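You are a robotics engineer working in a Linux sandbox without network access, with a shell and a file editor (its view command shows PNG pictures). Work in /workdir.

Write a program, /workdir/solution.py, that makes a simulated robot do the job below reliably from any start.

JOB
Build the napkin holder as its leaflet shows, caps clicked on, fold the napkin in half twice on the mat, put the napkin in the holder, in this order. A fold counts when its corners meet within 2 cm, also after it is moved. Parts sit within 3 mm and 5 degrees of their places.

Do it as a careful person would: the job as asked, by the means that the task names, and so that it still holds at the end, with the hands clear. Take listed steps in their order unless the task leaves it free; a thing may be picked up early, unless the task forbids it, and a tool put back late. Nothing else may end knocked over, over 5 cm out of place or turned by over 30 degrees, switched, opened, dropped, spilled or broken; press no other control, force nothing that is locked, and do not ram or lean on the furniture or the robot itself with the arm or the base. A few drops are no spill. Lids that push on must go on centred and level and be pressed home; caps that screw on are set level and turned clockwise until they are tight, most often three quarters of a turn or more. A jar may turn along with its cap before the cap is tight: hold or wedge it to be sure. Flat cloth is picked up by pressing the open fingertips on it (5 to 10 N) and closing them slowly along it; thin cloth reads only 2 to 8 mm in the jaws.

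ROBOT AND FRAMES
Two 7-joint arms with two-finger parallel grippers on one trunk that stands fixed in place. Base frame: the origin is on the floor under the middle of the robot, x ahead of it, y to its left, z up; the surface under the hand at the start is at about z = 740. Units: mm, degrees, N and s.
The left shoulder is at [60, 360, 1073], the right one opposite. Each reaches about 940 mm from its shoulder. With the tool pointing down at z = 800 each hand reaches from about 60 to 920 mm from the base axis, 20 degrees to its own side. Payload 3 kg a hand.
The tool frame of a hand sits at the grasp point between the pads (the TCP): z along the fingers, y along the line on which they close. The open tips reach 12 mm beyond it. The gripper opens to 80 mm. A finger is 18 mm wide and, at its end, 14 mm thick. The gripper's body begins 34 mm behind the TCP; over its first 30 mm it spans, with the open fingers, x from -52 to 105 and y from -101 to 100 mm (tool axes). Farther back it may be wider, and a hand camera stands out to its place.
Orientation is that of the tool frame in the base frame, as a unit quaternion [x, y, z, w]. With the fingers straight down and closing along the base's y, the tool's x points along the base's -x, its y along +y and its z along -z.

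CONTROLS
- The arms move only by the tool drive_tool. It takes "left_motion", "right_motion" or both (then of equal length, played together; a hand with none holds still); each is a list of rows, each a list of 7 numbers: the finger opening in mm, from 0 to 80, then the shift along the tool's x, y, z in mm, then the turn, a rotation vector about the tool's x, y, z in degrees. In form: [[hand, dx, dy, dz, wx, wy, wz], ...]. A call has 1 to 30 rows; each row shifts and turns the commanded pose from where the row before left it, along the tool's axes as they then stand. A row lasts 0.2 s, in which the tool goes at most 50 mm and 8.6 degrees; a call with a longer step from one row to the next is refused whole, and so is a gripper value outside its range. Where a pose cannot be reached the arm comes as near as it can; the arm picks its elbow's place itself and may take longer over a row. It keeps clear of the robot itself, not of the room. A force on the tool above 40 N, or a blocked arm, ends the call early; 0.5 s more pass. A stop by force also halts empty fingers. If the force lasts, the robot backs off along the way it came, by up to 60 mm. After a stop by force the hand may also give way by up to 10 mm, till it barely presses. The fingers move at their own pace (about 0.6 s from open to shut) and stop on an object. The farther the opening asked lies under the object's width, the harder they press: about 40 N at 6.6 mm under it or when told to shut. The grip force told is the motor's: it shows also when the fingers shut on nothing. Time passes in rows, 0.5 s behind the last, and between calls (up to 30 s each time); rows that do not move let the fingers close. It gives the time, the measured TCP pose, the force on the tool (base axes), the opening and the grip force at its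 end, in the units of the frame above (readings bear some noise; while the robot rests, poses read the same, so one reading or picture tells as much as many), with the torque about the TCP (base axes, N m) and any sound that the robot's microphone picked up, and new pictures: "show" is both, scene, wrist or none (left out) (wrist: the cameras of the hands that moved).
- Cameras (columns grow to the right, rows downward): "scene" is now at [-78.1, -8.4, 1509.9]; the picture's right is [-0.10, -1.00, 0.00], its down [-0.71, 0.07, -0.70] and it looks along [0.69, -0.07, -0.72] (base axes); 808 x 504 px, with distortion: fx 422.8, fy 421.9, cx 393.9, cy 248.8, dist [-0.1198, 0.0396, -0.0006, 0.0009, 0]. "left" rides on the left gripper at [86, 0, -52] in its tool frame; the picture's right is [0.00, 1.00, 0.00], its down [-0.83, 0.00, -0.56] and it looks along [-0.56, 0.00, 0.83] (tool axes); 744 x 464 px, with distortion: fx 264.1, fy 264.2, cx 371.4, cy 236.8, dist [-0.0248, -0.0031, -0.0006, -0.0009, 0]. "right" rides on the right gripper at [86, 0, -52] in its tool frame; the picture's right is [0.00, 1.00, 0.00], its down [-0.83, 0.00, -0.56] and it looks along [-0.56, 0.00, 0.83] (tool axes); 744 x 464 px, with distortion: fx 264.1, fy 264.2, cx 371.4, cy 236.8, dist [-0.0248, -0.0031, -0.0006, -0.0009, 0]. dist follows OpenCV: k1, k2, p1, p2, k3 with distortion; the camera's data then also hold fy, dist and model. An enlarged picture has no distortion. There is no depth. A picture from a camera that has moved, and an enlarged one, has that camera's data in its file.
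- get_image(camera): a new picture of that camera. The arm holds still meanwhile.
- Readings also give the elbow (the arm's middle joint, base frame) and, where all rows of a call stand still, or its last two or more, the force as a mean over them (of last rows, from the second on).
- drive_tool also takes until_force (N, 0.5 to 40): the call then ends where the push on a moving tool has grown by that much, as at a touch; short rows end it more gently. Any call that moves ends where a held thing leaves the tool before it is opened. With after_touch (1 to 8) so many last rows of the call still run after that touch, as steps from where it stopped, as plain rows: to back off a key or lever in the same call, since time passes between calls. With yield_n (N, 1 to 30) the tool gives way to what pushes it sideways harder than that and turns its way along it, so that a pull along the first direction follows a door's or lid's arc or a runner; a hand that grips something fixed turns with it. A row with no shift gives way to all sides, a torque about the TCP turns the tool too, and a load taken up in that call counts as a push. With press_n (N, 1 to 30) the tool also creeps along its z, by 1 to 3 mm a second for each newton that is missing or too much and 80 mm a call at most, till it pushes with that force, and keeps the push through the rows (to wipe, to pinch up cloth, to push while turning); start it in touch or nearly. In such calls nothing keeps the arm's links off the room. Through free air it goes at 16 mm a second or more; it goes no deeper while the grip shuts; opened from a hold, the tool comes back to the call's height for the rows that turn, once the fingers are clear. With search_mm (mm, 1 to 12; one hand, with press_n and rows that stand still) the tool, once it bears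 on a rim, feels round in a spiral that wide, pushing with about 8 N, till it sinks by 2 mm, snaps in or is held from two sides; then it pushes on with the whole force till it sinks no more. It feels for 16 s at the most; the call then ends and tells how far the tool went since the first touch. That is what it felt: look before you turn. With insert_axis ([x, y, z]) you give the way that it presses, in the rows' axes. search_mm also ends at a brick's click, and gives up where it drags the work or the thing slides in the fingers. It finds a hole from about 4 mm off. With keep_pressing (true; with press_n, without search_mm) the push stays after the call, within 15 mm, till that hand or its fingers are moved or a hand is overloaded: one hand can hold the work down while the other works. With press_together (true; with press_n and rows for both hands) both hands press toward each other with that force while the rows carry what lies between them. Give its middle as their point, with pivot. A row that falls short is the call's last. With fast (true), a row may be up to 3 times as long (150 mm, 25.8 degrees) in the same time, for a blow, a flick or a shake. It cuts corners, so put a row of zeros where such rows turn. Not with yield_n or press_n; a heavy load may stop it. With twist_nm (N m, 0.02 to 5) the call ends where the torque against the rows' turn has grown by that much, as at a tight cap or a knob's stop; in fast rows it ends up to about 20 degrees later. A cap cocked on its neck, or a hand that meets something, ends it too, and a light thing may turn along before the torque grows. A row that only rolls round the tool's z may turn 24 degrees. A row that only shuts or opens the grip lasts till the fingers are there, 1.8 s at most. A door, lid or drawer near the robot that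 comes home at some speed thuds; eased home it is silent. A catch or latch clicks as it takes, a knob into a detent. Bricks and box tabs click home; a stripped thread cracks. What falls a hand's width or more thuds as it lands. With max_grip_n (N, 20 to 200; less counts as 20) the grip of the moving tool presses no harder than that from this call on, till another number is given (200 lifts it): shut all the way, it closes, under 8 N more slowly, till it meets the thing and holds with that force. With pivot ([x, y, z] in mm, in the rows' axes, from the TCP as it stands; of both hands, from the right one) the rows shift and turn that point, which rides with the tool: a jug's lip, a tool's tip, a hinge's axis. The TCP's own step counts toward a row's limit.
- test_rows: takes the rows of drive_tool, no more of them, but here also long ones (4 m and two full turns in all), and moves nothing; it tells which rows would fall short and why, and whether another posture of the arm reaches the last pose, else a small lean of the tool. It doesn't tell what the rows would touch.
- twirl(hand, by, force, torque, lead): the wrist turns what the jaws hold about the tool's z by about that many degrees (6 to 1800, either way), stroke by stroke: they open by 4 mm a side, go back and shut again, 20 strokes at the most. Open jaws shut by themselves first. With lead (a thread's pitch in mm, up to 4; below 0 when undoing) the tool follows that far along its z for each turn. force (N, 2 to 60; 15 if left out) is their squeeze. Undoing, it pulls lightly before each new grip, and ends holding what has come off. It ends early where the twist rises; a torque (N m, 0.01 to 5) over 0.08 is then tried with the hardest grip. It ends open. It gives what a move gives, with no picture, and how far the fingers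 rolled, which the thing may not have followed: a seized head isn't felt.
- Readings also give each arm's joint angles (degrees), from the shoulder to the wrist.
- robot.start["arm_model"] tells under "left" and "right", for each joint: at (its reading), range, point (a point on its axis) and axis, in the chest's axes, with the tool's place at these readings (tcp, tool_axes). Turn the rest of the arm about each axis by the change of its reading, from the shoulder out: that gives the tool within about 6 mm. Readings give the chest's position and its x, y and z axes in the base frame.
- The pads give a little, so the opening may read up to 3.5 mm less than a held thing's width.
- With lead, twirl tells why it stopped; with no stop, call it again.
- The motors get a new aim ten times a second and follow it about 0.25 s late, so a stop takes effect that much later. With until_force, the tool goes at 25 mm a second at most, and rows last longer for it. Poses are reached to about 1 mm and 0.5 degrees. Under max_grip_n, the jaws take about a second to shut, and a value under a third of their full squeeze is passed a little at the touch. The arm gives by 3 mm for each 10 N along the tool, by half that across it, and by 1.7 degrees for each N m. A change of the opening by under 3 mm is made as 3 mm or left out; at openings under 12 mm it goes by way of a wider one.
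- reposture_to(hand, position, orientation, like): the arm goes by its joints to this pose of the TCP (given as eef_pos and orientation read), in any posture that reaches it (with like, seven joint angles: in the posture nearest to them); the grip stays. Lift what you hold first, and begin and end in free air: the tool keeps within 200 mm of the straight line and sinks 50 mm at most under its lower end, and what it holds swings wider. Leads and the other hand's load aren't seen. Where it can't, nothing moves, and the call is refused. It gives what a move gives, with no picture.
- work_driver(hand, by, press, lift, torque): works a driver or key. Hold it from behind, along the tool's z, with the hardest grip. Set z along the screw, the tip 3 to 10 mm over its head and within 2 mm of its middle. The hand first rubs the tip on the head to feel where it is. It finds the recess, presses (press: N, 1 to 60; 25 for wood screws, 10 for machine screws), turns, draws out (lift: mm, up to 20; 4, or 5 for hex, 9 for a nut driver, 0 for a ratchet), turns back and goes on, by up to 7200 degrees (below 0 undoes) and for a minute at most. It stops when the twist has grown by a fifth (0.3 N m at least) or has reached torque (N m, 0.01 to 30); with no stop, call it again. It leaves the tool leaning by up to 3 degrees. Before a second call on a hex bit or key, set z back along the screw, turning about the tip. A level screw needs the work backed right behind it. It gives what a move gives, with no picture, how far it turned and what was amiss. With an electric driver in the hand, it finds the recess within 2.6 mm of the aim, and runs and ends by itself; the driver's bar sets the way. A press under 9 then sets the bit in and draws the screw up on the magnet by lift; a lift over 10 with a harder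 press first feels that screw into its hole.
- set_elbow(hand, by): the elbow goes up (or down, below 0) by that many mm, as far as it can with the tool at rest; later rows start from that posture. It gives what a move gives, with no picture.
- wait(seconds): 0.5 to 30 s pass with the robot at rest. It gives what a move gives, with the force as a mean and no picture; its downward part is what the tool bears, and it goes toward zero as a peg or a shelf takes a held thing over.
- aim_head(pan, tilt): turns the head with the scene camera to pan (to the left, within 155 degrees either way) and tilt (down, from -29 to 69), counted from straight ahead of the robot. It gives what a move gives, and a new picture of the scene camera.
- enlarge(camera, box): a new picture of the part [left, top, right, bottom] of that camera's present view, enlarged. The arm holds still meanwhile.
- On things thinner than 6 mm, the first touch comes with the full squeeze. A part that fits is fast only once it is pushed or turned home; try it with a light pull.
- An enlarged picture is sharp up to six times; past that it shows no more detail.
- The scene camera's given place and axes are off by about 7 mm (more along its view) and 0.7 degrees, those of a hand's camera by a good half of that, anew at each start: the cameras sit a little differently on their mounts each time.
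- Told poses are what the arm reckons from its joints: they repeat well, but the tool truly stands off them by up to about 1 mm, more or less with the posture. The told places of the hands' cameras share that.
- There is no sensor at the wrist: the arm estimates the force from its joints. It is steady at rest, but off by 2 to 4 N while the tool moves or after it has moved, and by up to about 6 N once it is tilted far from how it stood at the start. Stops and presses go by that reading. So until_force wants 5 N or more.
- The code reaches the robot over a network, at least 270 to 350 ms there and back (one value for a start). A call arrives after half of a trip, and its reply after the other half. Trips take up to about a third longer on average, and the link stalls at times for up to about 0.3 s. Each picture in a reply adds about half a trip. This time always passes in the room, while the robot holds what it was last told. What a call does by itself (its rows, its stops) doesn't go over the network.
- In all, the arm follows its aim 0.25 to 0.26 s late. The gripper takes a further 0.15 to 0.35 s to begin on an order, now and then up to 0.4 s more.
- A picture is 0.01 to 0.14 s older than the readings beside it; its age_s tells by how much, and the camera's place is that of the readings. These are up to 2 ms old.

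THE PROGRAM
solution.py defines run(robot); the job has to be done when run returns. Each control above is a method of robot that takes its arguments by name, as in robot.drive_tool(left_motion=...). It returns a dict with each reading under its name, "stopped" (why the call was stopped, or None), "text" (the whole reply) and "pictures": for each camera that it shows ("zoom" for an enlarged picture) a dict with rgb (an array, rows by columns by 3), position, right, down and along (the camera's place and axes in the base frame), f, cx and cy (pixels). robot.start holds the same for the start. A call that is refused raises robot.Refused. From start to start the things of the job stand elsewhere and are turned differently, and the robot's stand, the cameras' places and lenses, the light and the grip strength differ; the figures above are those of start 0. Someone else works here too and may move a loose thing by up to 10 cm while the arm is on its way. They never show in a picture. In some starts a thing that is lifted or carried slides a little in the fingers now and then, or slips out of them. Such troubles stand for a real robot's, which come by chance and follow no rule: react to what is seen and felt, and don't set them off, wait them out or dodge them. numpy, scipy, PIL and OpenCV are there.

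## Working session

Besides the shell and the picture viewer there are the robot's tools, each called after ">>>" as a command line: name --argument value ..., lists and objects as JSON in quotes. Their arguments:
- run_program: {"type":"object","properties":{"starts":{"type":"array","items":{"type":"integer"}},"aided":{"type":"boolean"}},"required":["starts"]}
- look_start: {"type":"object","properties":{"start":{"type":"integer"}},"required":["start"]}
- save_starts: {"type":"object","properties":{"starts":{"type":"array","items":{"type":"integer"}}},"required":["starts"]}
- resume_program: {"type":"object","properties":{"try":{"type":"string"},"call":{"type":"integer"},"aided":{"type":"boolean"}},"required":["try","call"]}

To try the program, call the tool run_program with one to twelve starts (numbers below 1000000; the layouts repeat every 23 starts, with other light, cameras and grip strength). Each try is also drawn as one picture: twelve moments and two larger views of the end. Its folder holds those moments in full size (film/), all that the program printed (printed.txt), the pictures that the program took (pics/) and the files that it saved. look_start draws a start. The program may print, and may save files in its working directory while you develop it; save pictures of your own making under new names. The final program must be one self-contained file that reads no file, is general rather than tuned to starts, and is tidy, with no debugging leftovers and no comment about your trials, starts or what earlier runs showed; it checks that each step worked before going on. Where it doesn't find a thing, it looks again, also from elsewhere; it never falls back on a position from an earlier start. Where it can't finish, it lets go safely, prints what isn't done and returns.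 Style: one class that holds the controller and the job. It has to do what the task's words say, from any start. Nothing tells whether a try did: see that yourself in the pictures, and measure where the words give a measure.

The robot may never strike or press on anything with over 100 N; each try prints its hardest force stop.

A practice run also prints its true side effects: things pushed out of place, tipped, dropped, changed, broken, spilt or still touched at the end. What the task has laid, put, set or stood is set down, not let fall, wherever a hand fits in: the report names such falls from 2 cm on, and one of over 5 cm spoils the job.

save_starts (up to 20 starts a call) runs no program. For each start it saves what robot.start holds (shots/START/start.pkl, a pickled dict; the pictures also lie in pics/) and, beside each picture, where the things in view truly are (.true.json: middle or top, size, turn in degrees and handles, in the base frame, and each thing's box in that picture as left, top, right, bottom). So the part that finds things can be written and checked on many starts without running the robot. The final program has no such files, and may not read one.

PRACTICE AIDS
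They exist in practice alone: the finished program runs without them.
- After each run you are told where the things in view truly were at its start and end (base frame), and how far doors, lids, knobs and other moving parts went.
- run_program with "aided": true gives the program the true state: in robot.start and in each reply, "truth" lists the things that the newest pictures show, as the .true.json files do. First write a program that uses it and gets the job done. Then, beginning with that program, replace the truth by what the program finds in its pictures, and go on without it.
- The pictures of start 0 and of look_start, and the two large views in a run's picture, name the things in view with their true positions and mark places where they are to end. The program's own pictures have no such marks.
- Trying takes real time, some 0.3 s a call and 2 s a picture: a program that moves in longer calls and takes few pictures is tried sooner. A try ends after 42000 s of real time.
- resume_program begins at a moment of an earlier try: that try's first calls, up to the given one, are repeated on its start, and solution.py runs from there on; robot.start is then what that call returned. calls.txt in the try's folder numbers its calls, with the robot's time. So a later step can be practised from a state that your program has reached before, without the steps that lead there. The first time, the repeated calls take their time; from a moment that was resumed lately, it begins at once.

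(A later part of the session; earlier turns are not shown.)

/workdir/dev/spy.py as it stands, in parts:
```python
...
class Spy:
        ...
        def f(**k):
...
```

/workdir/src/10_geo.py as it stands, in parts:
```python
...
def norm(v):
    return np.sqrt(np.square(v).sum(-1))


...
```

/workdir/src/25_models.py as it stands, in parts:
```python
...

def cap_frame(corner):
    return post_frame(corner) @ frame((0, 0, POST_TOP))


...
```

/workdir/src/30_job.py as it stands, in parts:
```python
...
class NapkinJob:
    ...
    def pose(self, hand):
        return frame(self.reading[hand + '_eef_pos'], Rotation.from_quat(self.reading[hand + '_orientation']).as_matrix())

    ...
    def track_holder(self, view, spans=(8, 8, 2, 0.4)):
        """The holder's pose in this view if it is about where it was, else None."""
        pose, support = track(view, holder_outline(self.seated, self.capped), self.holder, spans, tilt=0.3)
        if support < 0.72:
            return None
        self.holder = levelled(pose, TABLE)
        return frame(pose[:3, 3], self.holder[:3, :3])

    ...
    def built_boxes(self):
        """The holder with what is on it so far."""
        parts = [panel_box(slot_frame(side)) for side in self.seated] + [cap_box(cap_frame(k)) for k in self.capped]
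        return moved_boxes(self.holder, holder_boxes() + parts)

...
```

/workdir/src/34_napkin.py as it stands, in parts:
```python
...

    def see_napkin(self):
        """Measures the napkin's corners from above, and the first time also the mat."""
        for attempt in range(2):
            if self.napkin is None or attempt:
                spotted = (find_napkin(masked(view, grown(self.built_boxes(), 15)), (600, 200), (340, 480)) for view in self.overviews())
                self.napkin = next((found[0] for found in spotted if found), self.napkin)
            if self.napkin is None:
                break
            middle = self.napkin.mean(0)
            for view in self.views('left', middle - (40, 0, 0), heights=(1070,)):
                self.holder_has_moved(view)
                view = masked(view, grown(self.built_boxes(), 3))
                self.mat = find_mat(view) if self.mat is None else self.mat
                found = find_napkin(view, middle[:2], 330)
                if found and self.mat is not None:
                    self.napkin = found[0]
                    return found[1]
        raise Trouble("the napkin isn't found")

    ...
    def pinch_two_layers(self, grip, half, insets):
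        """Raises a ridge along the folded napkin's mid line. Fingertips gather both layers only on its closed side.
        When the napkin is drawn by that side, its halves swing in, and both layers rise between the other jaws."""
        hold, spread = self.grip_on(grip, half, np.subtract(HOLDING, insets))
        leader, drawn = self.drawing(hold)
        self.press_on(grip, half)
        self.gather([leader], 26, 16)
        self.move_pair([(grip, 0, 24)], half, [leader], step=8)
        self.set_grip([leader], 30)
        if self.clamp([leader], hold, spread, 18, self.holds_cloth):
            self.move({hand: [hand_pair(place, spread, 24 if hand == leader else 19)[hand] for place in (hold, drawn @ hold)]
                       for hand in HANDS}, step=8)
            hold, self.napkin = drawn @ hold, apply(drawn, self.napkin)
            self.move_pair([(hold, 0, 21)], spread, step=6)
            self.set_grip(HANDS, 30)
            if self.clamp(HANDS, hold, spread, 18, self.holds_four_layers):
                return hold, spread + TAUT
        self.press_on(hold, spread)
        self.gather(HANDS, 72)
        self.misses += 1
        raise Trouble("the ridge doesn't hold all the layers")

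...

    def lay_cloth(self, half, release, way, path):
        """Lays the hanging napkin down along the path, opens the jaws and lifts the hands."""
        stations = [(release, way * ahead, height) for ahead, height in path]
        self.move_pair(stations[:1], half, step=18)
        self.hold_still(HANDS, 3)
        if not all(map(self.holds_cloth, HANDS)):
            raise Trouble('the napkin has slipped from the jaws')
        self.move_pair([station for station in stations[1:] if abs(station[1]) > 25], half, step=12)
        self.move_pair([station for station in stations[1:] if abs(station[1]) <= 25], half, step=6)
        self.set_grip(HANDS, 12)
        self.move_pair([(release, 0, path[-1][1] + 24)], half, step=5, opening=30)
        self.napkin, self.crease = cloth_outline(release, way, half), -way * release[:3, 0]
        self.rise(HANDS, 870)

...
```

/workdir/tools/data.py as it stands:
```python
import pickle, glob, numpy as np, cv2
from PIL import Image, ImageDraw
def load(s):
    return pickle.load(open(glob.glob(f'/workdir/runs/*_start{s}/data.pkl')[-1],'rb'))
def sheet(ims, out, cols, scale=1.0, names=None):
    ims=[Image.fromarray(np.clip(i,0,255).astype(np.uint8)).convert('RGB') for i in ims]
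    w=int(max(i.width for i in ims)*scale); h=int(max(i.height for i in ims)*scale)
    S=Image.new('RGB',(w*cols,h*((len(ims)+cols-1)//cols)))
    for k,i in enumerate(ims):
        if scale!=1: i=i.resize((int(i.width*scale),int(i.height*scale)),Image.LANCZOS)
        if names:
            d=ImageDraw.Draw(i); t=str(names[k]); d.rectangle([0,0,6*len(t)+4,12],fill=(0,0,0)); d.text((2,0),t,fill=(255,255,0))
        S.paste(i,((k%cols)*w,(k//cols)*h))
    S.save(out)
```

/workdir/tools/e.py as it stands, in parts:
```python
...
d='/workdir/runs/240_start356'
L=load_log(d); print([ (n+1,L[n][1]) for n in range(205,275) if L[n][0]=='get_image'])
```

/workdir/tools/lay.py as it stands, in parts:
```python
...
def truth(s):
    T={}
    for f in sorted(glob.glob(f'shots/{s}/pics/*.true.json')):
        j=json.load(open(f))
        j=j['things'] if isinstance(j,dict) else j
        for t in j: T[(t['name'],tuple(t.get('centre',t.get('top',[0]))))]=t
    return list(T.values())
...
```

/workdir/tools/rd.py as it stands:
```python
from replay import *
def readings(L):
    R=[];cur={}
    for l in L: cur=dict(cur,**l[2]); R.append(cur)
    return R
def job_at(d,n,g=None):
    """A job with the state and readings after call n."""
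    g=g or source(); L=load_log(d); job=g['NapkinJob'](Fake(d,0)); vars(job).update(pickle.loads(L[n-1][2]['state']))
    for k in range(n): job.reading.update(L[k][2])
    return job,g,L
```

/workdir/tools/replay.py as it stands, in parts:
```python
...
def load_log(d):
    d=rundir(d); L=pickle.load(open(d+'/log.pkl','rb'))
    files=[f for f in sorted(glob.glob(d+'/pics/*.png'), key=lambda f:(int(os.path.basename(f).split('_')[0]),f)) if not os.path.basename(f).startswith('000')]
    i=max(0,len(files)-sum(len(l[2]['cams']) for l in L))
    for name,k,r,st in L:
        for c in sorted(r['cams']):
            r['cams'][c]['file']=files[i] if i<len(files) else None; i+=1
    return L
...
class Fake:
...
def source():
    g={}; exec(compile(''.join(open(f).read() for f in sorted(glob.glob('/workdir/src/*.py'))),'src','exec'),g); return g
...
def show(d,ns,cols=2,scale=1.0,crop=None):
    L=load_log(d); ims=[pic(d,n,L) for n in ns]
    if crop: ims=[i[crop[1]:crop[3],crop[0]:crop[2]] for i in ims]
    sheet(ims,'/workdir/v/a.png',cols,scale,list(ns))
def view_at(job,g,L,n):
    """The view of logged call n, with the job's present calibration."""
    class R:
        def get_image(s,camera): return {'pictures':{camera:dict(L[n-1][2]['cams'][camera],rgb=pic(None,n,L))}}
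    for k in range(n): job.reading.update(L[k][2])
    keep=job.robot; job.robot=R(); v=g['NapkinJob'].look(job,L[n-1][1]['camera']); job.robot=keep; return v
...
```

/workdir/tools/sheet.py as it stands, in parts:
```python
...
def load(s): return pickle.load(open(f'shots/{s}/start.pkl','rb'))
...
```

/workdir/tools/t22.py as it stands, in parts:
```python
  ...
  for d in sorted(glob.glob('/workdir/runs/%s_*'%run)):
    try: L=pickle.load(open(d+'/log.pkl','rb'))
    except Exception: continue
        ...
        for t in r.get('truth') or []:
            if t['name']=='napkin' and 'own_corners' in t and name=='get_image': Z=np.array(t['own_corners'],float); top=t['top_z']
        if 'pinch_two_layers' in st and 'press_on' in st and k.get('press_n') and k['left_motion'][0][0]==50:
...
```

View /workdir/v/a.png

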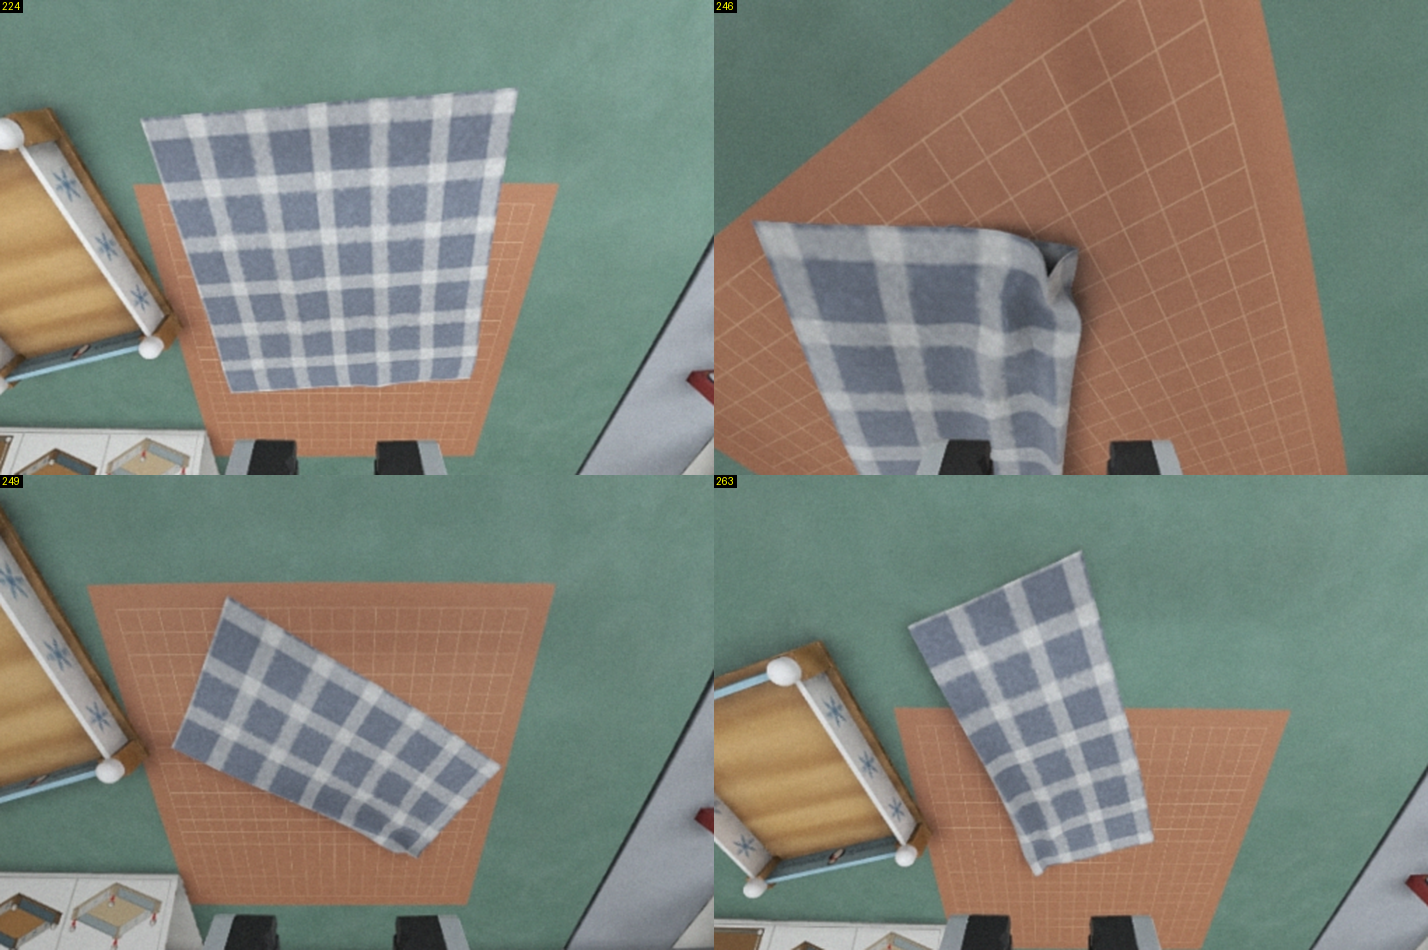

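```bash
cd /workdir/tools; cat > t23.py <<'EOF'
from rd import *
import sys,itertools
res=[]
for run in range(int(sys.argv[1]),int(sys.argv[2])+1):
  for d in sorted(glob.glob('/workdir/runs/%d_*'%run)):
    try: L=pickle.load(open(d+'/log.pkl','rb'))
    except Exception: continue
    seen=False
    for n,(name,k,r,st) in enumerate(L):
        if not seen and 'lay_cloth' in st and 'set_grip' in st and pickle.loads(r['state']).get('folds')==0: seen=True
        if seen and name=='get_image':
            t=truth(r,'napkin')
            if t:
                Z=np.array(t[0]['own_corners'],float); D=sorted(np.linalg.norm(a-b) for a,b in itertools.combinations(Z,2))
                res.append((d.split('/')[-1].replace('_start','/'),D[1],t[0]['top_z']-740)); break
print(len(res),len({r[0].split('/')[1] for r in res}),np.percentile([r[1] for r in res],[50,90,95]),['%s:%d,t%d'%r for r in res if r[1]>12])
EOF
python t23.py 150 242
```

```text
144 113 [7.14 8.31 8.31] ['240/356:104,t28']
```

```bash
cd /workdir/tools; cat ../src/20_cam.py | sed -n 1,200p; cat > t24.py <<'EOF'
from rd import *
import sys,itertools
from scipy import ndimage
g=source(); out={}
for run in [201,202,203,208,209,216,227,240,242]:
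  for d in sorted(glob.glob('/workdir/runs/%d_*'%run)):
    try: L=pickle.load(open(d+'/log.pkl','rb'))
    except Exception: continue
    seen=False
    for n,(name,k,r,st) in enumerate(L):
        if 'lay_cloth' in st and 'set_grip' in st: seen=True
        if seen and name=='get_image' and 'see_napkin' in st and k['camera']=='left' and truth(r,'napkin'):
            seen=False; t=truth(r,'napkin')[0]
            job=g['NapkinJob'](Fake(d,0)); vars(job).update(pickle.loads(r['state']))
            for j in range(n+1): job.reading.update(L[j][2])
            try: v=view_at(job,g,L,n+1)
            except Exception as e: continue
            v=g['masked'](v,g['grown'](job.built_boxes(),3)); f=g['find_napkin'](v,job.napkin.mean(0)[:2],330)
            if not f: continue
            Z=np.array(t['own_corners'],float); D=sorted(np.linalg.norm(a-b) for a,b in itertools.combinations(Z,2))
            a,b,c,dd=f[0]; s,u=np.meshgrid(*(np.linspace(0,1,int(np.linalg.norm(p-a)/2)) for p in (b,dd))); s,u=s[...,None],u[...,None]
            P=(a*(1-s)+b*s)*(1-u)+(dd*(1-s)+c*s)*u+(0,0,2)
            px=np.float32(g['project'](v,P)); img=cv2.remap(v['smooth'],px[...,0],px[...,1],cv2.INTER_LINEAR)
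            out[d.split('/')[-1].replace('_start','/')+'#%d'%(n+1)]=(job.folds,D[1] if job.folds==1 else D[-1],t['top_z']-740,f[1],img)
pickle.dump(out,open('flat.pkl','wb')); print(len(out))
EOF
python t24.py
```

```text
# ---------------------------------------------------------------- pictures

def camera_pose(picture):
    axes = np.c_[picture['right'], picture['down'], picture['along']]
    return frame(picture['position'], Rotation.from_matrix(axes).as_matrix())


def project(view, points, camera=None):
    """Pixels of base-frame points; points outside the lens's field get pixels far off."""
    local = apply(inverse(view['camera'] if camera is None else camera), points)
    depth = np.maximum(local[..., 2], 1e-3)
    x, y = local[..., 0] / depth, local[..., 1] / depth
    r2 = np.minimum(x * x + y * y, 4.0)
    k1, k2, p1, p2, k3 = view.get('dist', np.zeros(5))
    radial = 1 + r2 * (k1 + r2 * (k2 + r2 * k3))
    u = x * radial + 2 * p1 * x * y + p2 * (r2 + 2 * x * x)
    v = y * radial + 2 * p2 * x * y + p1 * (r2 + 2 * y * y)
    pixels = np.stack([view['f'] * u + view['cx'], view.get('fy', view['f']) * v + view['cy']], -1) - 0.5
    return np.where(r2[..., None] < 4.0, pixels, -1e4)


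def inside(view, pixels, margin=0):
    height, width = view['rgb'].shape[:2]
    return ((pixels >= margin) & (pixels <= vec(width - 1, height - 1) - margin)).all(-1)


def sample(image, pixels):
    """Bilinear samples of an image at a two-dimensional array of pixels."""
    return cv2.remap(image, pixels.astype(np.float32), None, cv2.INTER_LINEAR, borderMode=cv2.BORDER_REPLICATE)


def tints(rgb):
    """Per pixel: log R/B, log G*G/(R*B) and the log of the brightness."""
    red, green, blue = cv2.split(np.log(cv2.GaussianBlur(rgb.astype(np.float32), (0, 0), 0.7) + 4))
    return cv2.merge([red - blue, 2 * green - red - blue, (red + green + blue) / 3])


def colour_cast(tint, cast):
    """Improves a guess of the camera's colour cast by the table's colour, if enough of it shows."""
    colours = tint[::4, ::4, :2].reshape(-1, 2) - COLOURS['table']
    for radius in (0.25, 0.12, 0.08):
        table = norm((colours - cast) * (1, 1.6)) < radius
        if table.mean() < 0.08:
            break
        cast = np.median(colours[table], axis=0)
    return cast


def has_colour(tint, *names):
    """Where the nearest of the known colours is one of these."""
    distances = np.stack([norm(tint[..., :2] - np.float32(c)) for c in COLOURS.values()], -1)
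    return np.isin(distances.argmin(-1), [list(COLOURS).index(name) for name in names])


def plan(view, z, middle, half, step):
    """The view as seen from straight above, for things at height z:
    the places of its cells, their tints, and which of them the camera sees."""
    xs, ys = (np.arange(m - h, m + h, step) for m, h in zip(middle, np.broadcast_to(half, 2)))
    places = np.stack(np.broadcast_arrays(xs[:, None], ys[None], z), -1)
    pixels = project(view, places)
    seen = inside(view, pixels, 2) & (sample(view['covered'], pixels) < 0.5)
    return places, sample(view['tint'], pixels), seen


def masked(view, boxes):
    """The view without the part of the picture that these boxes fill."""
    mask = view['covered'].copy()
    grid = np.array(list(itertools.product(np.linspace(-1, 1, 9), repeat=3)))
    for middle, half in boxes:
        pixels = project(view, apply(middle, grid * half))
        pixels = pixels[pixels[:, 0] > -1e4]
        if len(pixels):
            cv2.fillConvexPoly(mask, cv2.convexHull(pixels.astype(np.int32)), 1)
    return dict(view, covered=mask)


def peaks(score, least, apart):
    """Indices of the local maxima above a threshold, best first."""
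    found = np.argwhere((score == ndimage.maximum_filter(score, 5)) & (score > least))
    kept = []
    for index in sorted(map(tuple, found), key=lambda i: -score[i]):
        if all(norm(np.subtract(index, other)) > apart for other in kept):
            kept.append(index)
    return kept


def distinct(poses, apart):
    """The poses without those that lie close to an earlier one."""
    return [pose for k, pose in enumerate(poses) if all(norm(pose[:2, 3] - other[:2, 3]) > apart for other in poses[:k])]
0
```

```bash
cd /workdir/tools; sed -i 's/except Exception as e: continue/except Exception as e: print(repr(e)); raise/' t24.py; python t24.py 2>&1 | tail -5; ls ../runs/209_*/pics | wc -l; sed -n 47,56p replay.py
```

```text
                                                                                           ~~~^^^^^^^^^^
  File "/workdir/tools/replay.py", line 41, in pic
    return np.array(Image.open(list(L[n-1][2]['cams'].values())[0]['file']).convert('RGB'))
                               ~~~~~~~~~~~~~~~~~~~~~~~~~~~~~~~~~~~^^^^^^^^
KeyError: 'file'
2531
def view_at(job,g,L,n):
    """The view of logged call n, with the job's present calibration."""
    class R:
        def get_image(s,camera): return {'pictures':{camera:dict(L[n-1][2]['cams'][camera],rgb=pic(None,n,L))}}
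    for k in range(n): job.reading.update(L[k][2])
    keep=job.robot; job.robot=R(); v=g['NapkinJob'].look(job,L[n-1][1]['camera']); job.robot=keep; return v
def draw(g,v,outline,pose,scale=2,img=None,col=(255,0,0)):
    if img is None:
        img=v['rgb'].copy(); img[v['covered']>0.5]=img[v['covered']>0.5]*0.7+np.array([0,0,70]); img=cv2.resize(img,None,fx=scale,fy=scale,interpolation=cv2.INTER_CUBIC)
    pts,pix,_,_,_=g['edge_profiles'](v,outline,g['inverse'](v['camera'])@pose,2)
```

```bash
cd /workdir/tools; sed -i 's/except Exception as e: print(repr(e)); raise/except Exception as e: print(run,repr(e)); continue/' t24.py; python t24.py 2>&1 | sort | uniq -c | cut -c1-200; grep -n "def load_log" -A12 replay.py
```

```text
      1 0
     22 201 KeyError('file')
     29 202 KeyError('file')
     24 203 KeyError('file')
     16 208 KeyError('file')
     24 209 KeyError('file')
     22 216 KeyError('file')
     36 227 KeyError('file')
     18 240 KeyError('file')
     16 242 KeyError('file')
8:def load_log(d):
9-    d=rundir(d); L=pickle.load(open(d+'/log.pkl','rb'))
10-    files=[f for f in sorted(glob.glob(d+'/pics/*.png'), key=lambda f:(int(os.path.basename(f).split('_')[0]),f)) if not os.path.basename(f).startswith('000')]
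11-    i=max(0,len(files)-sum(len(l[2]['cams']) for l in L))
12-    for name,k,r,st in L:
13-        for c in sorted(r['cams']):
14-            r['cams'][c]['file']=files[i] if i<len(files) else None; i+=1
15-    return L
16-class Done(BaseException): pass
17-class Fake:
18-    class Refused(Exception): pass
19-    def __init__(s,d,upto):
20-        s.L=load_log(d); s.i=0; s.upto=upto or len(s.L); s.start=pickle.load(open(rundir(d)+'/start.pkl','rb'))
```

```bash
cd /workdir/tools; sed -i "s|L=pickle.load(open(d+'/log.pkl','rb'))|L=load_log(d)|" t24.py; python t24.py 2>&1 | sort | uniq -c | cut -c1-200; cat > t25.py <<'EOF'
import pickle,numpy as np,cv2
from scipy import ndimage
O=pickle.load(open('flat.pkl','rb'))
def score(img):
    b=np.log(img.mean(-1))[4:-4,4:-4]
    if min(b.shape)<30: return 0
    edges=np.gradient(ndimage.gaussian_filter(b,1)); 
    model=[np.broadcast_to(np.median(e,1-ax,keepdims=True),e.shape) for ax,e in enumerate(edges)]
    loc=lambda a,c: ndimage.uniform_filter(a[0]*c[0]+a[1]*c[1],28)
    return (loc(edges,model)/np.sqrt(loc(edges,edges)*loc(model,model))).min()
for f in (1,2):
    R=sorted((score(v[4]),k,v[1],v[2],v[3]) for k,v in O.items() if v[0]==f)
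    print(f,len(R),np.round(np.percentile([r[0] for r in R],[10,50,90]),2)); print('; '.join('%.2f %s e%d t%d s%.2f'%r for r in R[:12]))
    print(' bad:','; '.join('%.2f %s e%d t%d s%.2f'%r for r in R if r[2]>19))
EOF
python t25.py
```

```text
      1 132
     22 201 AttributeError("'NoneType' object has no attribute 'read'")
     29 202 AttributeError("'NoneType' object has no attribute 'read'")
     24 203 AttributeError("'NoneType' object has no attribute 'read'")
1 57 [0.32 0.67 0.89]
0.06 242/363#67 e9 t17 s1.00; 0.17 208/322#58 e8 t13 s1.00; 0.18 240/363#260 e9 t16 s1.00; 0.29 209/326#238 e8 t12 s1.00; 0.29 216/328#57 e8 t13 s1.00; 0.32 208/368#56 e7 t12 s0.98; 0.32 240/358#238 e8 t14 s1.00; 0.37 209/414#249 e7 t13 s0.99; 0.37 208/347#46 e6 t12 s0.92; 0.37 240/356#249 e104 t28 s0.96; 0.41 240/367#253 e8 t12 s1.00; 0.43 242/358#57 e7 t12 s0.98
 bad: 0.37 240/356#249 e104 t28 s0.96
2 75 [0.78 0.87 0.91]
-0.24 227/333#199 e148 t24 s0.72; -0.09 227/340#298 e226 t44 s0.82; -0.06 242/356#114 e19 t26 s0.94; 0.10 227/333#123 e32 t19 s0.89; 0.31 242/344#118 e25 t34 s0.95; 0.70 209/346#341 e20 t22 s0.97; 0.77 227/343#123 e12 t16 s0.98; 0.77 227/337#137 e11 t15 s0.99; 0.79 227/338#117 e20 t18 s0.99; 0.80 208/393#99 e11 t17 s0.99; 0.81 209/326#295 e13 t16 s0.99; 0.81 216/414#108 e10 t16 s0.99
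 bad: -0.24 227/333#199 e148 t24 s0.72; -0.09 227/340#298 e226 t44 s0.82; 0.10 227/333#123 e32 t19 s0.89; 0.31 242/344#118 e25 t34 s0.95; 0.70 209/346#341 e20 t22 s0.97; 0.79 227/338#117 e20 t18 s0.99; 0.81 209/328#311 e19 t19 s1.00
```

```bash
cd /workdir; cut -c1-260 runs/240_start357/summary.txt; echo; grep -E "^#(1[3-7][0-9]) " runs/240_start357/spy.txt | sed -n 14,62p | cut -c1-170
```

```text
peg5 clk5 !cap isn't where it was#128 peg10 !cap doesn't click on#169 !cap doesn't click on#187 !cap doesn't click on#205 !cap doesn't click on#223 !cap doesn't click on#241 !cap doesn't click on#259 !cap doesn't click on#277 !cap doesn't click on#295 !cap doe

#141    track track_holder sup 0.77 step [-0.33  0.68  0.11  0.16 -0.03  0.07]
#142 line_up>travel  r [507.3, -172.0, 815.2] w20.0 F[2, -1, -2]
#143 set_on_peg>line_up camera=right
#143    track track_holder sup 0.78 step [-0.13 -0.11  0.07  0.17  0.01 -0.05]
#144 g>set_on_peg until_force=7 r [506.8, -172.4, 810.6] w20.0 F[2, -1, -2] STOP stopped in row 5 (right hand): the force on the tool changed by as much as was asked; the
#145 g>set_on_peg  r [506.4, -174.2, 810.6] w20.0 F[1, 0, 3]
#146 g>set_on_peg until_force=7 r [506.3, -174.3, 810.5] w20.0 F[2, -1, -4] STOP stopped in row 3 (right hand): the force on the tool changed by as much as was asked; the
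#147 g>set_on_peg  r [508.5, -175.8, 808.8] w20.0 F[0, -2, -4]
#148 g>set_on_peg  r [509.7, -177.4, 808.6] w20.0 F[3, -2, -2]
#149 g>set_on_peg until_force=7 r [509.7, -177.7, 802.7] w20.0 F[3, -1, -3] STOP stopped in row 6 (right hand): the force on the tool changed by as much as was asked; the
#150 loosen>set_grip  r [509.8, -177.7, 802.7] w34.1 F[3, -1, -3]
#151 let_go>rise  r [509.1, -177.8, 849.3] w34.1 F[2, -2, -3]
#152 click_on>travel  r [507.1, -171.4, 850.4] w0.0 F[2, -2, -2]
#153 g>click_on camera=right
#153    track track_holder sup 0.88 step [ 1.63 -2.83  0.43  0.01 -0.   -0.65]
#154 g>click_on  r [510.5, -168.8, 827.4] w0.0 F[0, -2, -1]
#155 g>click_on until_force=27 r [513.9, -168.3, 814.4] w0.0 F[2, -1, 17]
#156 click_on>rise  r [511.4, -169.3, 841.4] w0.0 F[2, -2, -3]
#157 click_on>rise  r [513.8, -168.9, 850.3] w0.0 F[1, -3, -2]
#158 click_on>travel  r [511.2, -168.8, 850.2] w0.0 F[0, -2, -3]
#159 g>click_on camera=right
#159    track track_holder sup 0.91 step [-0.45 -0.01  0.09 -0.05  0.02 -0.06]
#160 g>click_on  r [510.6, -169.0, 828.0] w0.0 F[0, -1, -3]
#161 g>click_on until_force=35 r [512.1, -169.2, 808.0] w0.0 F[-3, -4, 16]
#162 click_on>rise  r [511.2, -169.2, 842.4] w0.0 F[3, -1, -2]
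#163 click_on>rise  r [512.0, -169.1, 849.9] w0.0 F[0, -1, -3]
#164 click_on>travel  r [511.5, -169.3, 850.2] w0.0 F[3, 0, -4]
#165 g>click_on camera=right
#165    track track_holder sup 0.94 step [ 0.39 -0.74  0.08 -0.05  0.03 -0.13]
#166 g>click_on  r [511.7, -168.9, 828.4] w0.0 F[0, -1, -1]
#167 g>click_on until_force=37 r [512.0, -168.9, 808.1] w0.0 F[-2, -3, 10]
#168 click_on>rise  r [511.6, -169.6, 843.4] w0.0 F[2, -3, -3]
#169 click_on>rise  r [512.6, -169.1, 849.8] w0.0 F[0, -3, -2]
#169    TROUBLE the cap doesn't click on
#170 free_hands>rise  r [511.6, -168.8, 900.2] w0.0 F[1, -2, -2]
#171 click_on>travel  r [512.0, -168.3, 849.8] w0.0 F[1, -2, -1]
#172 g>click_on camera=right
#172    track track_holder sup 0.91 step [-0.24 -0.09 -0.18 -0.07  0.17 -0.18]
#173 g>click_on  r [513.1, -169.7, 828.8] w0.0 F[1, -2, -2]
#174 g>click_on until_force=27 r [513.0, -167.8, 808.2] w0.0 F[-2, -3, 5]
#175 click_on>rise  r [513.1, -168.0, 846.4] w0.0 F[2, -3, -3]
#176 click_on>travel  r [512.0, -168.9, 850.1] w0.0 F[-1, -2, -2]
#177 g>click_on camera=right
#177    track track_holder sup 0.91 step [ 0.49 -0.29 -0.01 -0.06  0.09  0.07]
#178 g>click_on  r [513.1, -168.6, 827.7] w0.0 F[2, -1, -1]
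#179 g>click_on until_force=35 r [512.7, -167.8, 808.1] w0.0 F[-2, -4, 16]
```

```bash
cd /workdir/tools; grep -E "^#(1[3-4][0-9]) " ../runs/240_start357/spy.txt | sed -n 5,13p | cut -c1-150; cat > e.py <<'EOF'
from rd import *
d='/workdir/runs/240_start357'; g=source()
for n in (135,141,143,153,159):
    job,g,L=job_at(d,n,g); r=L[n-1][2]
    if L[n-1][0]!='get_image': print(n,'no'); continue
    T=job.pose('right'); c=min(truth(r,'snow cap'),key=lambda t:np.linalg.norm(np.array(t['centre'])-T[:3,3]))
    print(n,c['centre'],{k:v for k,v in c.items() if k not in('name','centre','box','camera')},'in tool',g['apply'](g['inverse'](T),c['centre']).round(1),'held',g['apply'](job.held['right'],(0,0,10)).round(1) if job.held else '', 'lean',np.round(g['yaw_and_lean'](T)[1]))
show(d,[141,143,153,159],4,1.6,(252,230,492,440))
EOF
python e.py
```

```text
#133 see_caps>views camera=right
#134 pick>travel  r [813.7, -255.2, 836.3] w34.1 F[2, -1, -1]
#135 fit_cap>pick camera=right
#136 fit_cap>pick  r [813.4, -255.8, 821.4] w34.1 F[1, -2, -2]
#137 fit_cap>pick until_force=9 r [814.4, -254.5, 753.9] w34.1 F[2, -2, -4]
#138 take>set_grip  r [814.4, -254.7, 753.8] w20.5 F[2, -2, -4]
#139 pick>rise  r [813.2, -255.6, 850.0] w20.0 F[2, -2, -2]
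#140 line_up>travel  r [508.4, -168.9, 843.1] w20.0 F[1, -2, -2]
#141 set_on_peg>line_up camera=right
135 [814.0, -256.0, 750.0] {'size': [22.0, 22.0, 20.0], 'yaw': -85.0, 'tilt': 0, 'foot_top_z': [740.0, 760.0]} in tool [ 0.2 -1.  86.3] held  lean [ 0. -0.  0.]
141 [500.0, -172.0, 838.0] {'size': [22.0, 22.0, 20.0], 'yaw': -51.0, 'tilt': 1, 'foot_top_z': [828.0, 849.0]} in tool [ 9.  -0.1  5.1] held [0.3 0.  3.9] lean [ 0. -0.  0.]
143 [498.0, -175.0, 810.0] {'size': [22.0, 22.0, 20.0], 'yaw': -50.0, 'tilt': 1, 'foot_top_z': [800.0, 820.0]} in tool [9.7 0.4 5.3] held [0.3 0.  3.9] lean [0. 0. 0.]
153 [503.0, -187.0, 798.0] {'size': [22.0, 22.0, 20.0], 'yaw': -53.0, 'tilt': 2, 'foot_top_z': [787.0, 808.0]} in tool [ -3.9 -15.4  52.5] held  lean [-0. -0.  0.]
159 [458.0, -253.0, 750.0] {'size': [22.0, 22.0, 20.0], 'yaw': 123.0, 'tilt': 0, 'foot_top_z': [740.0, 760.0]} in tool [  3.9 -98.8 101. ] held  lean [-0.  0.  0.]
```

View /workdir/v/a.png

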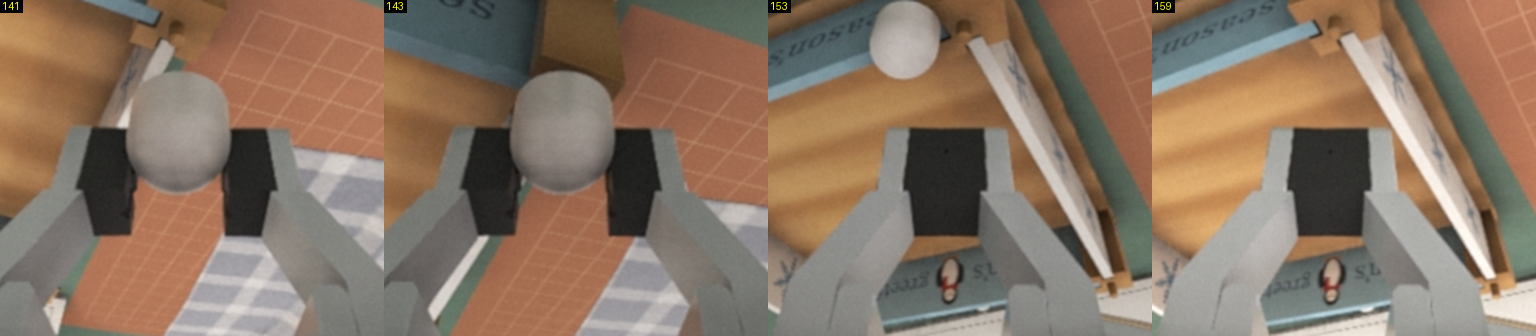

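```bash
cd /workdir; grep -n "def cap_outline" -B1 -A32 src/25_models.py; grep -n "^def edge_profiles" -A75 src/25_models.py | cut -d- -f2-; grep -n "def stands_out_white" -A10 src/27_find.py | cut -d- -f2-
```

```text
117-
118:def cap_outline(eye):
119-    """A cap's silhouette: a short cylinder under a dome."""
120-    rings = [(CAP_RADIUS, z) for z in np.linspace(0, CAP_SIDE, 5)[:-1]]
121-    rings += [(CAP_RADIUS * c, CAP_SIDE + (CAP_HIGH - CAP_SIDE) * s) for c, s, _ in map(heading, range(0, 91, 6))]
122-    circle = np.array([heading(a) for a in range(0, 360, 6)])
123-    points = np.concatenate([circle * radius + (0, 0, z) for radius, z in rings])
124-    axes = Rotation.align_vectors([unit(vec(0, 0, 10) - eye)], [(0, 0, 1)])[0].as_matrix()
125-    local = (points - eye) @ axes
126-    hull = points[cv2.convexHull(np.float32(local[:, :2] / local[:, 2:] * 1000), returnPoints=False)[:, 0]]
127-    hull = np.vstack([hull, hull[:1]])
128-    along = np.r_[0, np.cumsum(norm(np.diff(hull, axis=0)))]
129-    even = np.stack([np.interp(np.linspace(0, along[-1], 61)[:-1], along, hull[:, k]) for k in range(3)], -1)
130-    return even, unit(np.roll(even, -1, 0) - np.roll(even, 1, 0))
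131-
132-
133-def lying_cap_outline(eye):
134-    """The silhouette of a cap on its side, in a frame on the ground with x toward the dome."""
135-    points, directions = cap_outline(apply(inverse(ON_ITS_SIDE), eye))
136-    return apply(ON_ITS_SIDE, points), directions @ ON_ITS_SIDE[:3, :3].T
137-
138-
139-# ---------------------------------------------------------------- fitting shapes to pictures
140-
141-def edge_profiles(view, outline, pose, reach):
142-    """Along the normals of a shape's visible outline: how sharply the colour changes within `reach` pixels.
143-    `pose` is the shape's place in the camera's frame."""
144-    points, directions = outline(inverse(pose)[:3, 3])
145-    pixels = project(view, apply(pose, points), np.eye(4))
146-    tangents = project(view, apply(pose, points + 0.5 * directions), np.eye(4)) - pixels
147-    usable = inside(view, pixels, 4) & (norm(tangents) > 0.05) & (norm(tangents) < 10)
148-    usable[usable] = view['covered'][tuple(np.round(pixels[usable, ::-1]).astype(int).T)] < 0.5
149-    points, pixels, tangents = points[usable], pixels[usable], unit(tangents[usable])
150-    normals = tangents[:, ::-1] * (1, -1)
141:def edge_profiles(view, outline, pose, reach):
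    """Along the normals of a shape's visible outline: how sharply the colour changes within `reach` pixels.
    `pose` is the shape's place in the camera's frame."""
    points, directions = outline(inverse(pose)[:3, 3])
    pixels = project(view, apply(pose, points), np.eye(4))
    tangents = project(view, apply(pose, points + 0.5 * directions), np.eye(4)) - pixels
    usable = inside(view, pixels, 4) & (norm(tangents) > 0.05) & (norm(tangents) < 10)
    usable[usable] = view['covered'][tuple(np.round(pixels[usable, ::-1]).astype(int).T)] < 0.5
    points, pixels, tangents = points[usable], pixels[usable], unit(tangents[usable])
    normals = tangents[:, ::-1] * (1, -1)
    offsets = np.arange(-reach, reach + 0.1, 0.5)
    if not len(points):
        return points, pixels, normals, offsets, np.zeros((0, len(offsets)))
    lines = pixels[:, None] + normals[:, None] * np.r_[-reach - 0.5, offsets, reach + 0.5][:, None]
    colours = sum(sample(view['smooth'], lines + tangents[:, None] * k) for k in (-1, 0, 1)) / 3
    return points, pixels, normals, offsets, norm(colours[:, 2:] - colours[:, :-2])


def normal_shifts(view, place, params, points, normals):
    """How far each point moves along its normal, in pixels, per unit of each parameter."""
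    here = project(view, apply(place(view, params), points), np.eye(4))
    return np.stack([((project(view, apply(place(view, params + step), points), np.eye(4)) - here) * normals).sum(1) / 0.01
                     for step in np.eye(len(params)) * 0.01], -1)


def sweep(view, outline, place, params, spans):
    """The best of a grid of parameters within the spans, by the edges that the outline then lies on."""
    points, _, normals, offsets, edges = edge_profiles(view, outline, place(view, params), 40)
    if len(points) < 10:
        return params
    edges = ndimage.maximum_filter1d(np.tanh(edges / 15), 3, axis=1)
    shifts = normal_shifts(view, place, params, points, normals)
    counts = np.clip(np.ceil(spans * np.percentile(np.abs(shifts), 80, axis=0) / 2), 0, 8).astype(int)
    grid = np.array(list(itertools.product(*(np.linspace(-s, s, 2 * n + 1) * (n > 0) for s, n in zip(spans, counts)))))
    index = np.clip(np.round((grid @ shifts.T - offsets[0]) * 2), 0, len(offsets) - 1).astype(int)
    return params + grid[edges[np.arange(len(points)), index].sum(1).argmax()]


def fit(sightings, params, prior, spread):
    """Moves outlines onto the edges in pictures. A sighting is (view, outline, place), where place(view, params)
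    gives the outline's pose in the camera's frame; the parameters are expected within `spread` of `prior`.
    Returns the parameters and, for the worst sighting, the share of its outline that lies on an edge."""
    params, spread = np.array(params, float), np.array(spread, float)
    for width in (3, 2.5, 2, 1.5, 1.2, 1, 1, 1):
        rows, targets, support = [np.diag(1 / spread)], [(prior - params) / spread], []
        for view, outline, place in sightings:
            points, _, normals, offsets, edges = edge_profiles(view, outline, place(view, params), np.ceil(2 * width) + 1)
            if len(points) < 10:
                return params, 0.0
            crest = np.zeros_like(edges)
            crest[:, 1:-1] = edges[:, 1:-1] * (edges[:, 1:-1] >= np.maximum(edges[:, :-2], edges[:, 2:]))
            best = np.clip((np.sqrt(crest) * np.exp(-(offsets / width) ** 2 / 4)).argmax(1), 1, len(offsets) - 2)
            before, top, after = (edges[np.arange(len(best)), best + k] for k in (-1, 0, 1))
            offset = offsets[best] + np.clip(0.25 * (after - before) / (2 * top - before - after + 1e-6), -0.5, 0.5)
            weight = np.clip((top - 4) / 10, 0, 1) / (1 + (2 * offset / width) ** 2)
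            rows.append(normal_shifts(view, place, params, points, normals) * weight[:, None])
            targets.append(offset * weight)
            support.append(np.mean((top > 5) & (np.abs(offset) < 1.2)))
        params = params + np.linalg.lstsq(np.vstack(rows), np.concatenate(targets), rcond=None)[0]
    return params, min(support)


def upright(params):
    """The pose of a thing that stands level: x, y, z and yaw."""
    return frame(params[:3], spin(params[3]))


def levelled(pose, z):
    return frame(at(pose[:3, 3], z), spin(yaw_of(pose)))


def track(view, outline, pose, spans, tilt=0.0):
    """Finds a thing near this pose, within these spans of x, y, z and yaw in its own axes.
    Returns its pose and the share of its outline that the picture bears out."""
    def place(view, step):
        return inverse(view['camera']) @ nudged(pose, step)
229:def stands_out_white(view, pose):
    """How much whiter it is within a cap's outline than just around it."""
    rim = project(view, apply(pose, cap_outline(apply(inverse(pose), view['camera'][:3, 3]))[0]))
    rings = rim.mean(0) + (rim - rim.mean(0)) * vec(0.3, 0.7, 1.3, 1.5)[:, None, None]
    white = has_colour(sample(view['tint'], rings), 'white', 'check')
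    return white[:2].mean() - white[2:].mean() if inside(view, rim).all() else 0.0
```

```bash
cd /workdir/tools; grep -n "^def track" -A12 ../src/25_models.py | tail -8 | cut -d- -f2-; cat > t26.py <<'EOF'
from rd import *
import sys
from multiprocessing import Pool
g=source()
def one(d):
    A=[];B=[]
    try: L=load_log(d)
    except Exception: return A,B
    for n,(name,k,r,st) in enumerate(L):
        if name!='get_image' or k['camera']=='scene' or not ('set_on_peg' in st or st[-2:]==['click_on','look']): continue
        job=g['NapkinJob'](Fake.__new__(Fake)) if 0 else None
        class R: start={}
        job=g['NapkinJob'](R()); vars(job).update(pickle.loads(r['state'])); h=k['camera']
        try: v=view_at(job,g,L,n+1)
        except Exception: return A,B
        T=v['tool']; tag=d.split('/')[-1].replace('_start','/')+'#%d'%(n+1); caps=[np.array(t['centre']) for t in truth(r,'snow cap')]
        if 'set_on_peg' in st:
            if not caps or h not in job.held: continue
            P=T@job.held[h]; c=g['apply'](P,(0,0,10)); e=T[:3,:3].T@(min(caps,key=lambda t:np.linalg.norm(t-c))-c)
            P=g['frame'](P[:3,3],g['spin'](g['yaw_of'](T)))
            Q,s=g['track'](dict(v,covered=v['body']),g['cap_outline'],P,(12,0.8,0.5,0))
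            A.append((tag,e,T[:3,:3].T@(Q[:3,3]-P[:3,3]),s,g['stands_out_white'](v,Q)))
        elif len(B)<12:
            job.track_holder(v); corner=min(job.capped-job.clicked); P=job.holder@g['cap_frame'](corner); c=g['apply'](P,(0,0,10))
            Q,s=g['track'](v,g['cap_outline'],P,(2.5,2.5,2,0))
            B.append((tag,min([np.linalg.norm(t-c) for t in caps]+[99]),s,g['stands_out_white'](v,Q),np.linalg.norm((Q-P)[:3,3])))
    return A,B
ds=[d for run in (208,209,240) for d in sorted(glob.glob('/workdir/runs/%d_*'%run))]
R=Pool(4).map(one,ds); A=sum((a for a,b in R),[]); B=sum((b for a,b in R),[])
pickle.dump((A,B),open('capchk.pkl','wb'))
print(len(A),'true',np.std([a[1] for a in A],0).round(1),'est pct',np.percentile([a[2] for a in A],[2,50,98],axis=0).round(1).tolist(),'sup',np.percentile([a[3] for a in A],[0,5,50]).round(2))
for a in A:
    if np.abs(a[1]).max()>2.6 or np.abs(a[2]).max()>2.6 or a[3]<0.6: print(a[0],a[1].round(1),a[2].round(1),'%.2f %.2f'%a[3:])
print(len(B),'on:',['%s %.0f %.2f %.2f %.1f'%b for b in sorted((b for b in B if b[1]<7),key=lambda b:b[2]+b[3])[:6]])
print('off:',['%s %.0f %.2f %.2f %.1f'%b for b in sorted((b for b in B if b[1]>=7),key=lambda b:-b[2]-b[3])[:5]])
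EOF
python t26.py
```

```text
    spans = vec(*spans[:3], 0, 0, spans[3])
    step = sweep(view, outline, place, np.zeros(6), spans)
    step = sweep(view, outline, place, step, spans / 3)
    spread = spans / 2 + (0, 0, 0, tilt, tilt, 0) + 1e-3
    step, support = fit([(view, outline, place)], step, step * (1, 1, 0, 0, 0, 1), spread)
    return nudged(pose, step), support


198 true [1.2 0.5 0.6] est pct [[-2.1, -0.9, -0.4], [0.1, 0.0, 0.0], [3.0, 1.0, 1.1]] sup [0.47 0.58 0.82]
209/325#150 [ 0.2 -0.9  0.9] [ 3.  -0.6  1.3] 0.85 0.51
209/326#182 [ 0.6  0.6 -1.9] [-7.1  1.3  3.1] 0.60 0.06
209/326#184 [ 1.   0.1 -1.6] [-7.  -0.2  3.1] 0.58 0.43
209/327#285 [ 0.7 -0.4 -0.9] [-3.2 -0.3  1. ] 0.60 0.42
209/327#287 [ 0.3  0.2 -0.7] [-3.7 -0.1  1.1] 0.50 0.42
209/330#160 [-1.4 -0.5  0.2] [ 3.1 -0.   0. ] 0.57 0.52
209/330#184 [-1.8 -0.6  0. ] [ 1.7 -0.1  0. ] 0.55 0.38
209/346#107 [0.1 0.2 0.4] [ 2. -1.  0.] 0.53 0.33
209/346#132 [-0.7  0.3  1.3] [ 1.7 -0.4 -0.8] 0.58 0.50
209/369#178 [-0.2  0.6  2.8] [10.2  0.2 -3.3] 0.47 0.28
209/414#125 [-0.2 -0.5 -0.2] [1.6 0.4 0. ] 0.57 0.50
209/414#167 [-0.3  0.3  0.6] [0.8 0.3 0. ] 0.57 0.38
240/357#141 [ 8.6 -0.1  1.2] [10.7 -0.1  0. ] 0.75 0.52
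240/357#143 [9.4 0.4 1.4] [11.1 -0.   0.1] 0.73 0.65
240/361#199 [ 0.3 -0.2  0.4] [ 3.  -0.3  0. ] 0.58 0.55
240/363#130 [-0.6 -0.6  1.8] [ 0.9 -0.3 -0. ] 0.55 0.34
240/363#155 [-0.8 -0.4  0.3] [ 0.  -0.   0.1] 0.55 0.47
240/363#180 [-0.5 -1.   0.2] [ 1.5 -0.7  0. ] 0.53 0.58
240/364#156 [ 2.1 -0.4  0.4] [2.8 0.4 0. ] 0.73 0.53
94 on: ['209/330#119 1 0.97 0.76 0.6', '240/364#141 1 0.97 0.79 1.2', '209/328#140 1 1.00 0.78 1.2', '209/331#144 1 1.00 0.78 1.1', '209/332#140 1 0.98 0.79 1.4', '209/327#321 2 1.00 0.78 0.9']
off: ['240/357#190 99 0.43 -0.01 4.3', '240/357#172 99 0.30 0.09 4.6', '240/357#208 99 0.32 0.07 4.1', '240/357#201 99 0.33 -0.05 4.1', '240/357#177 99 0.30 -0.04 4.0']
```

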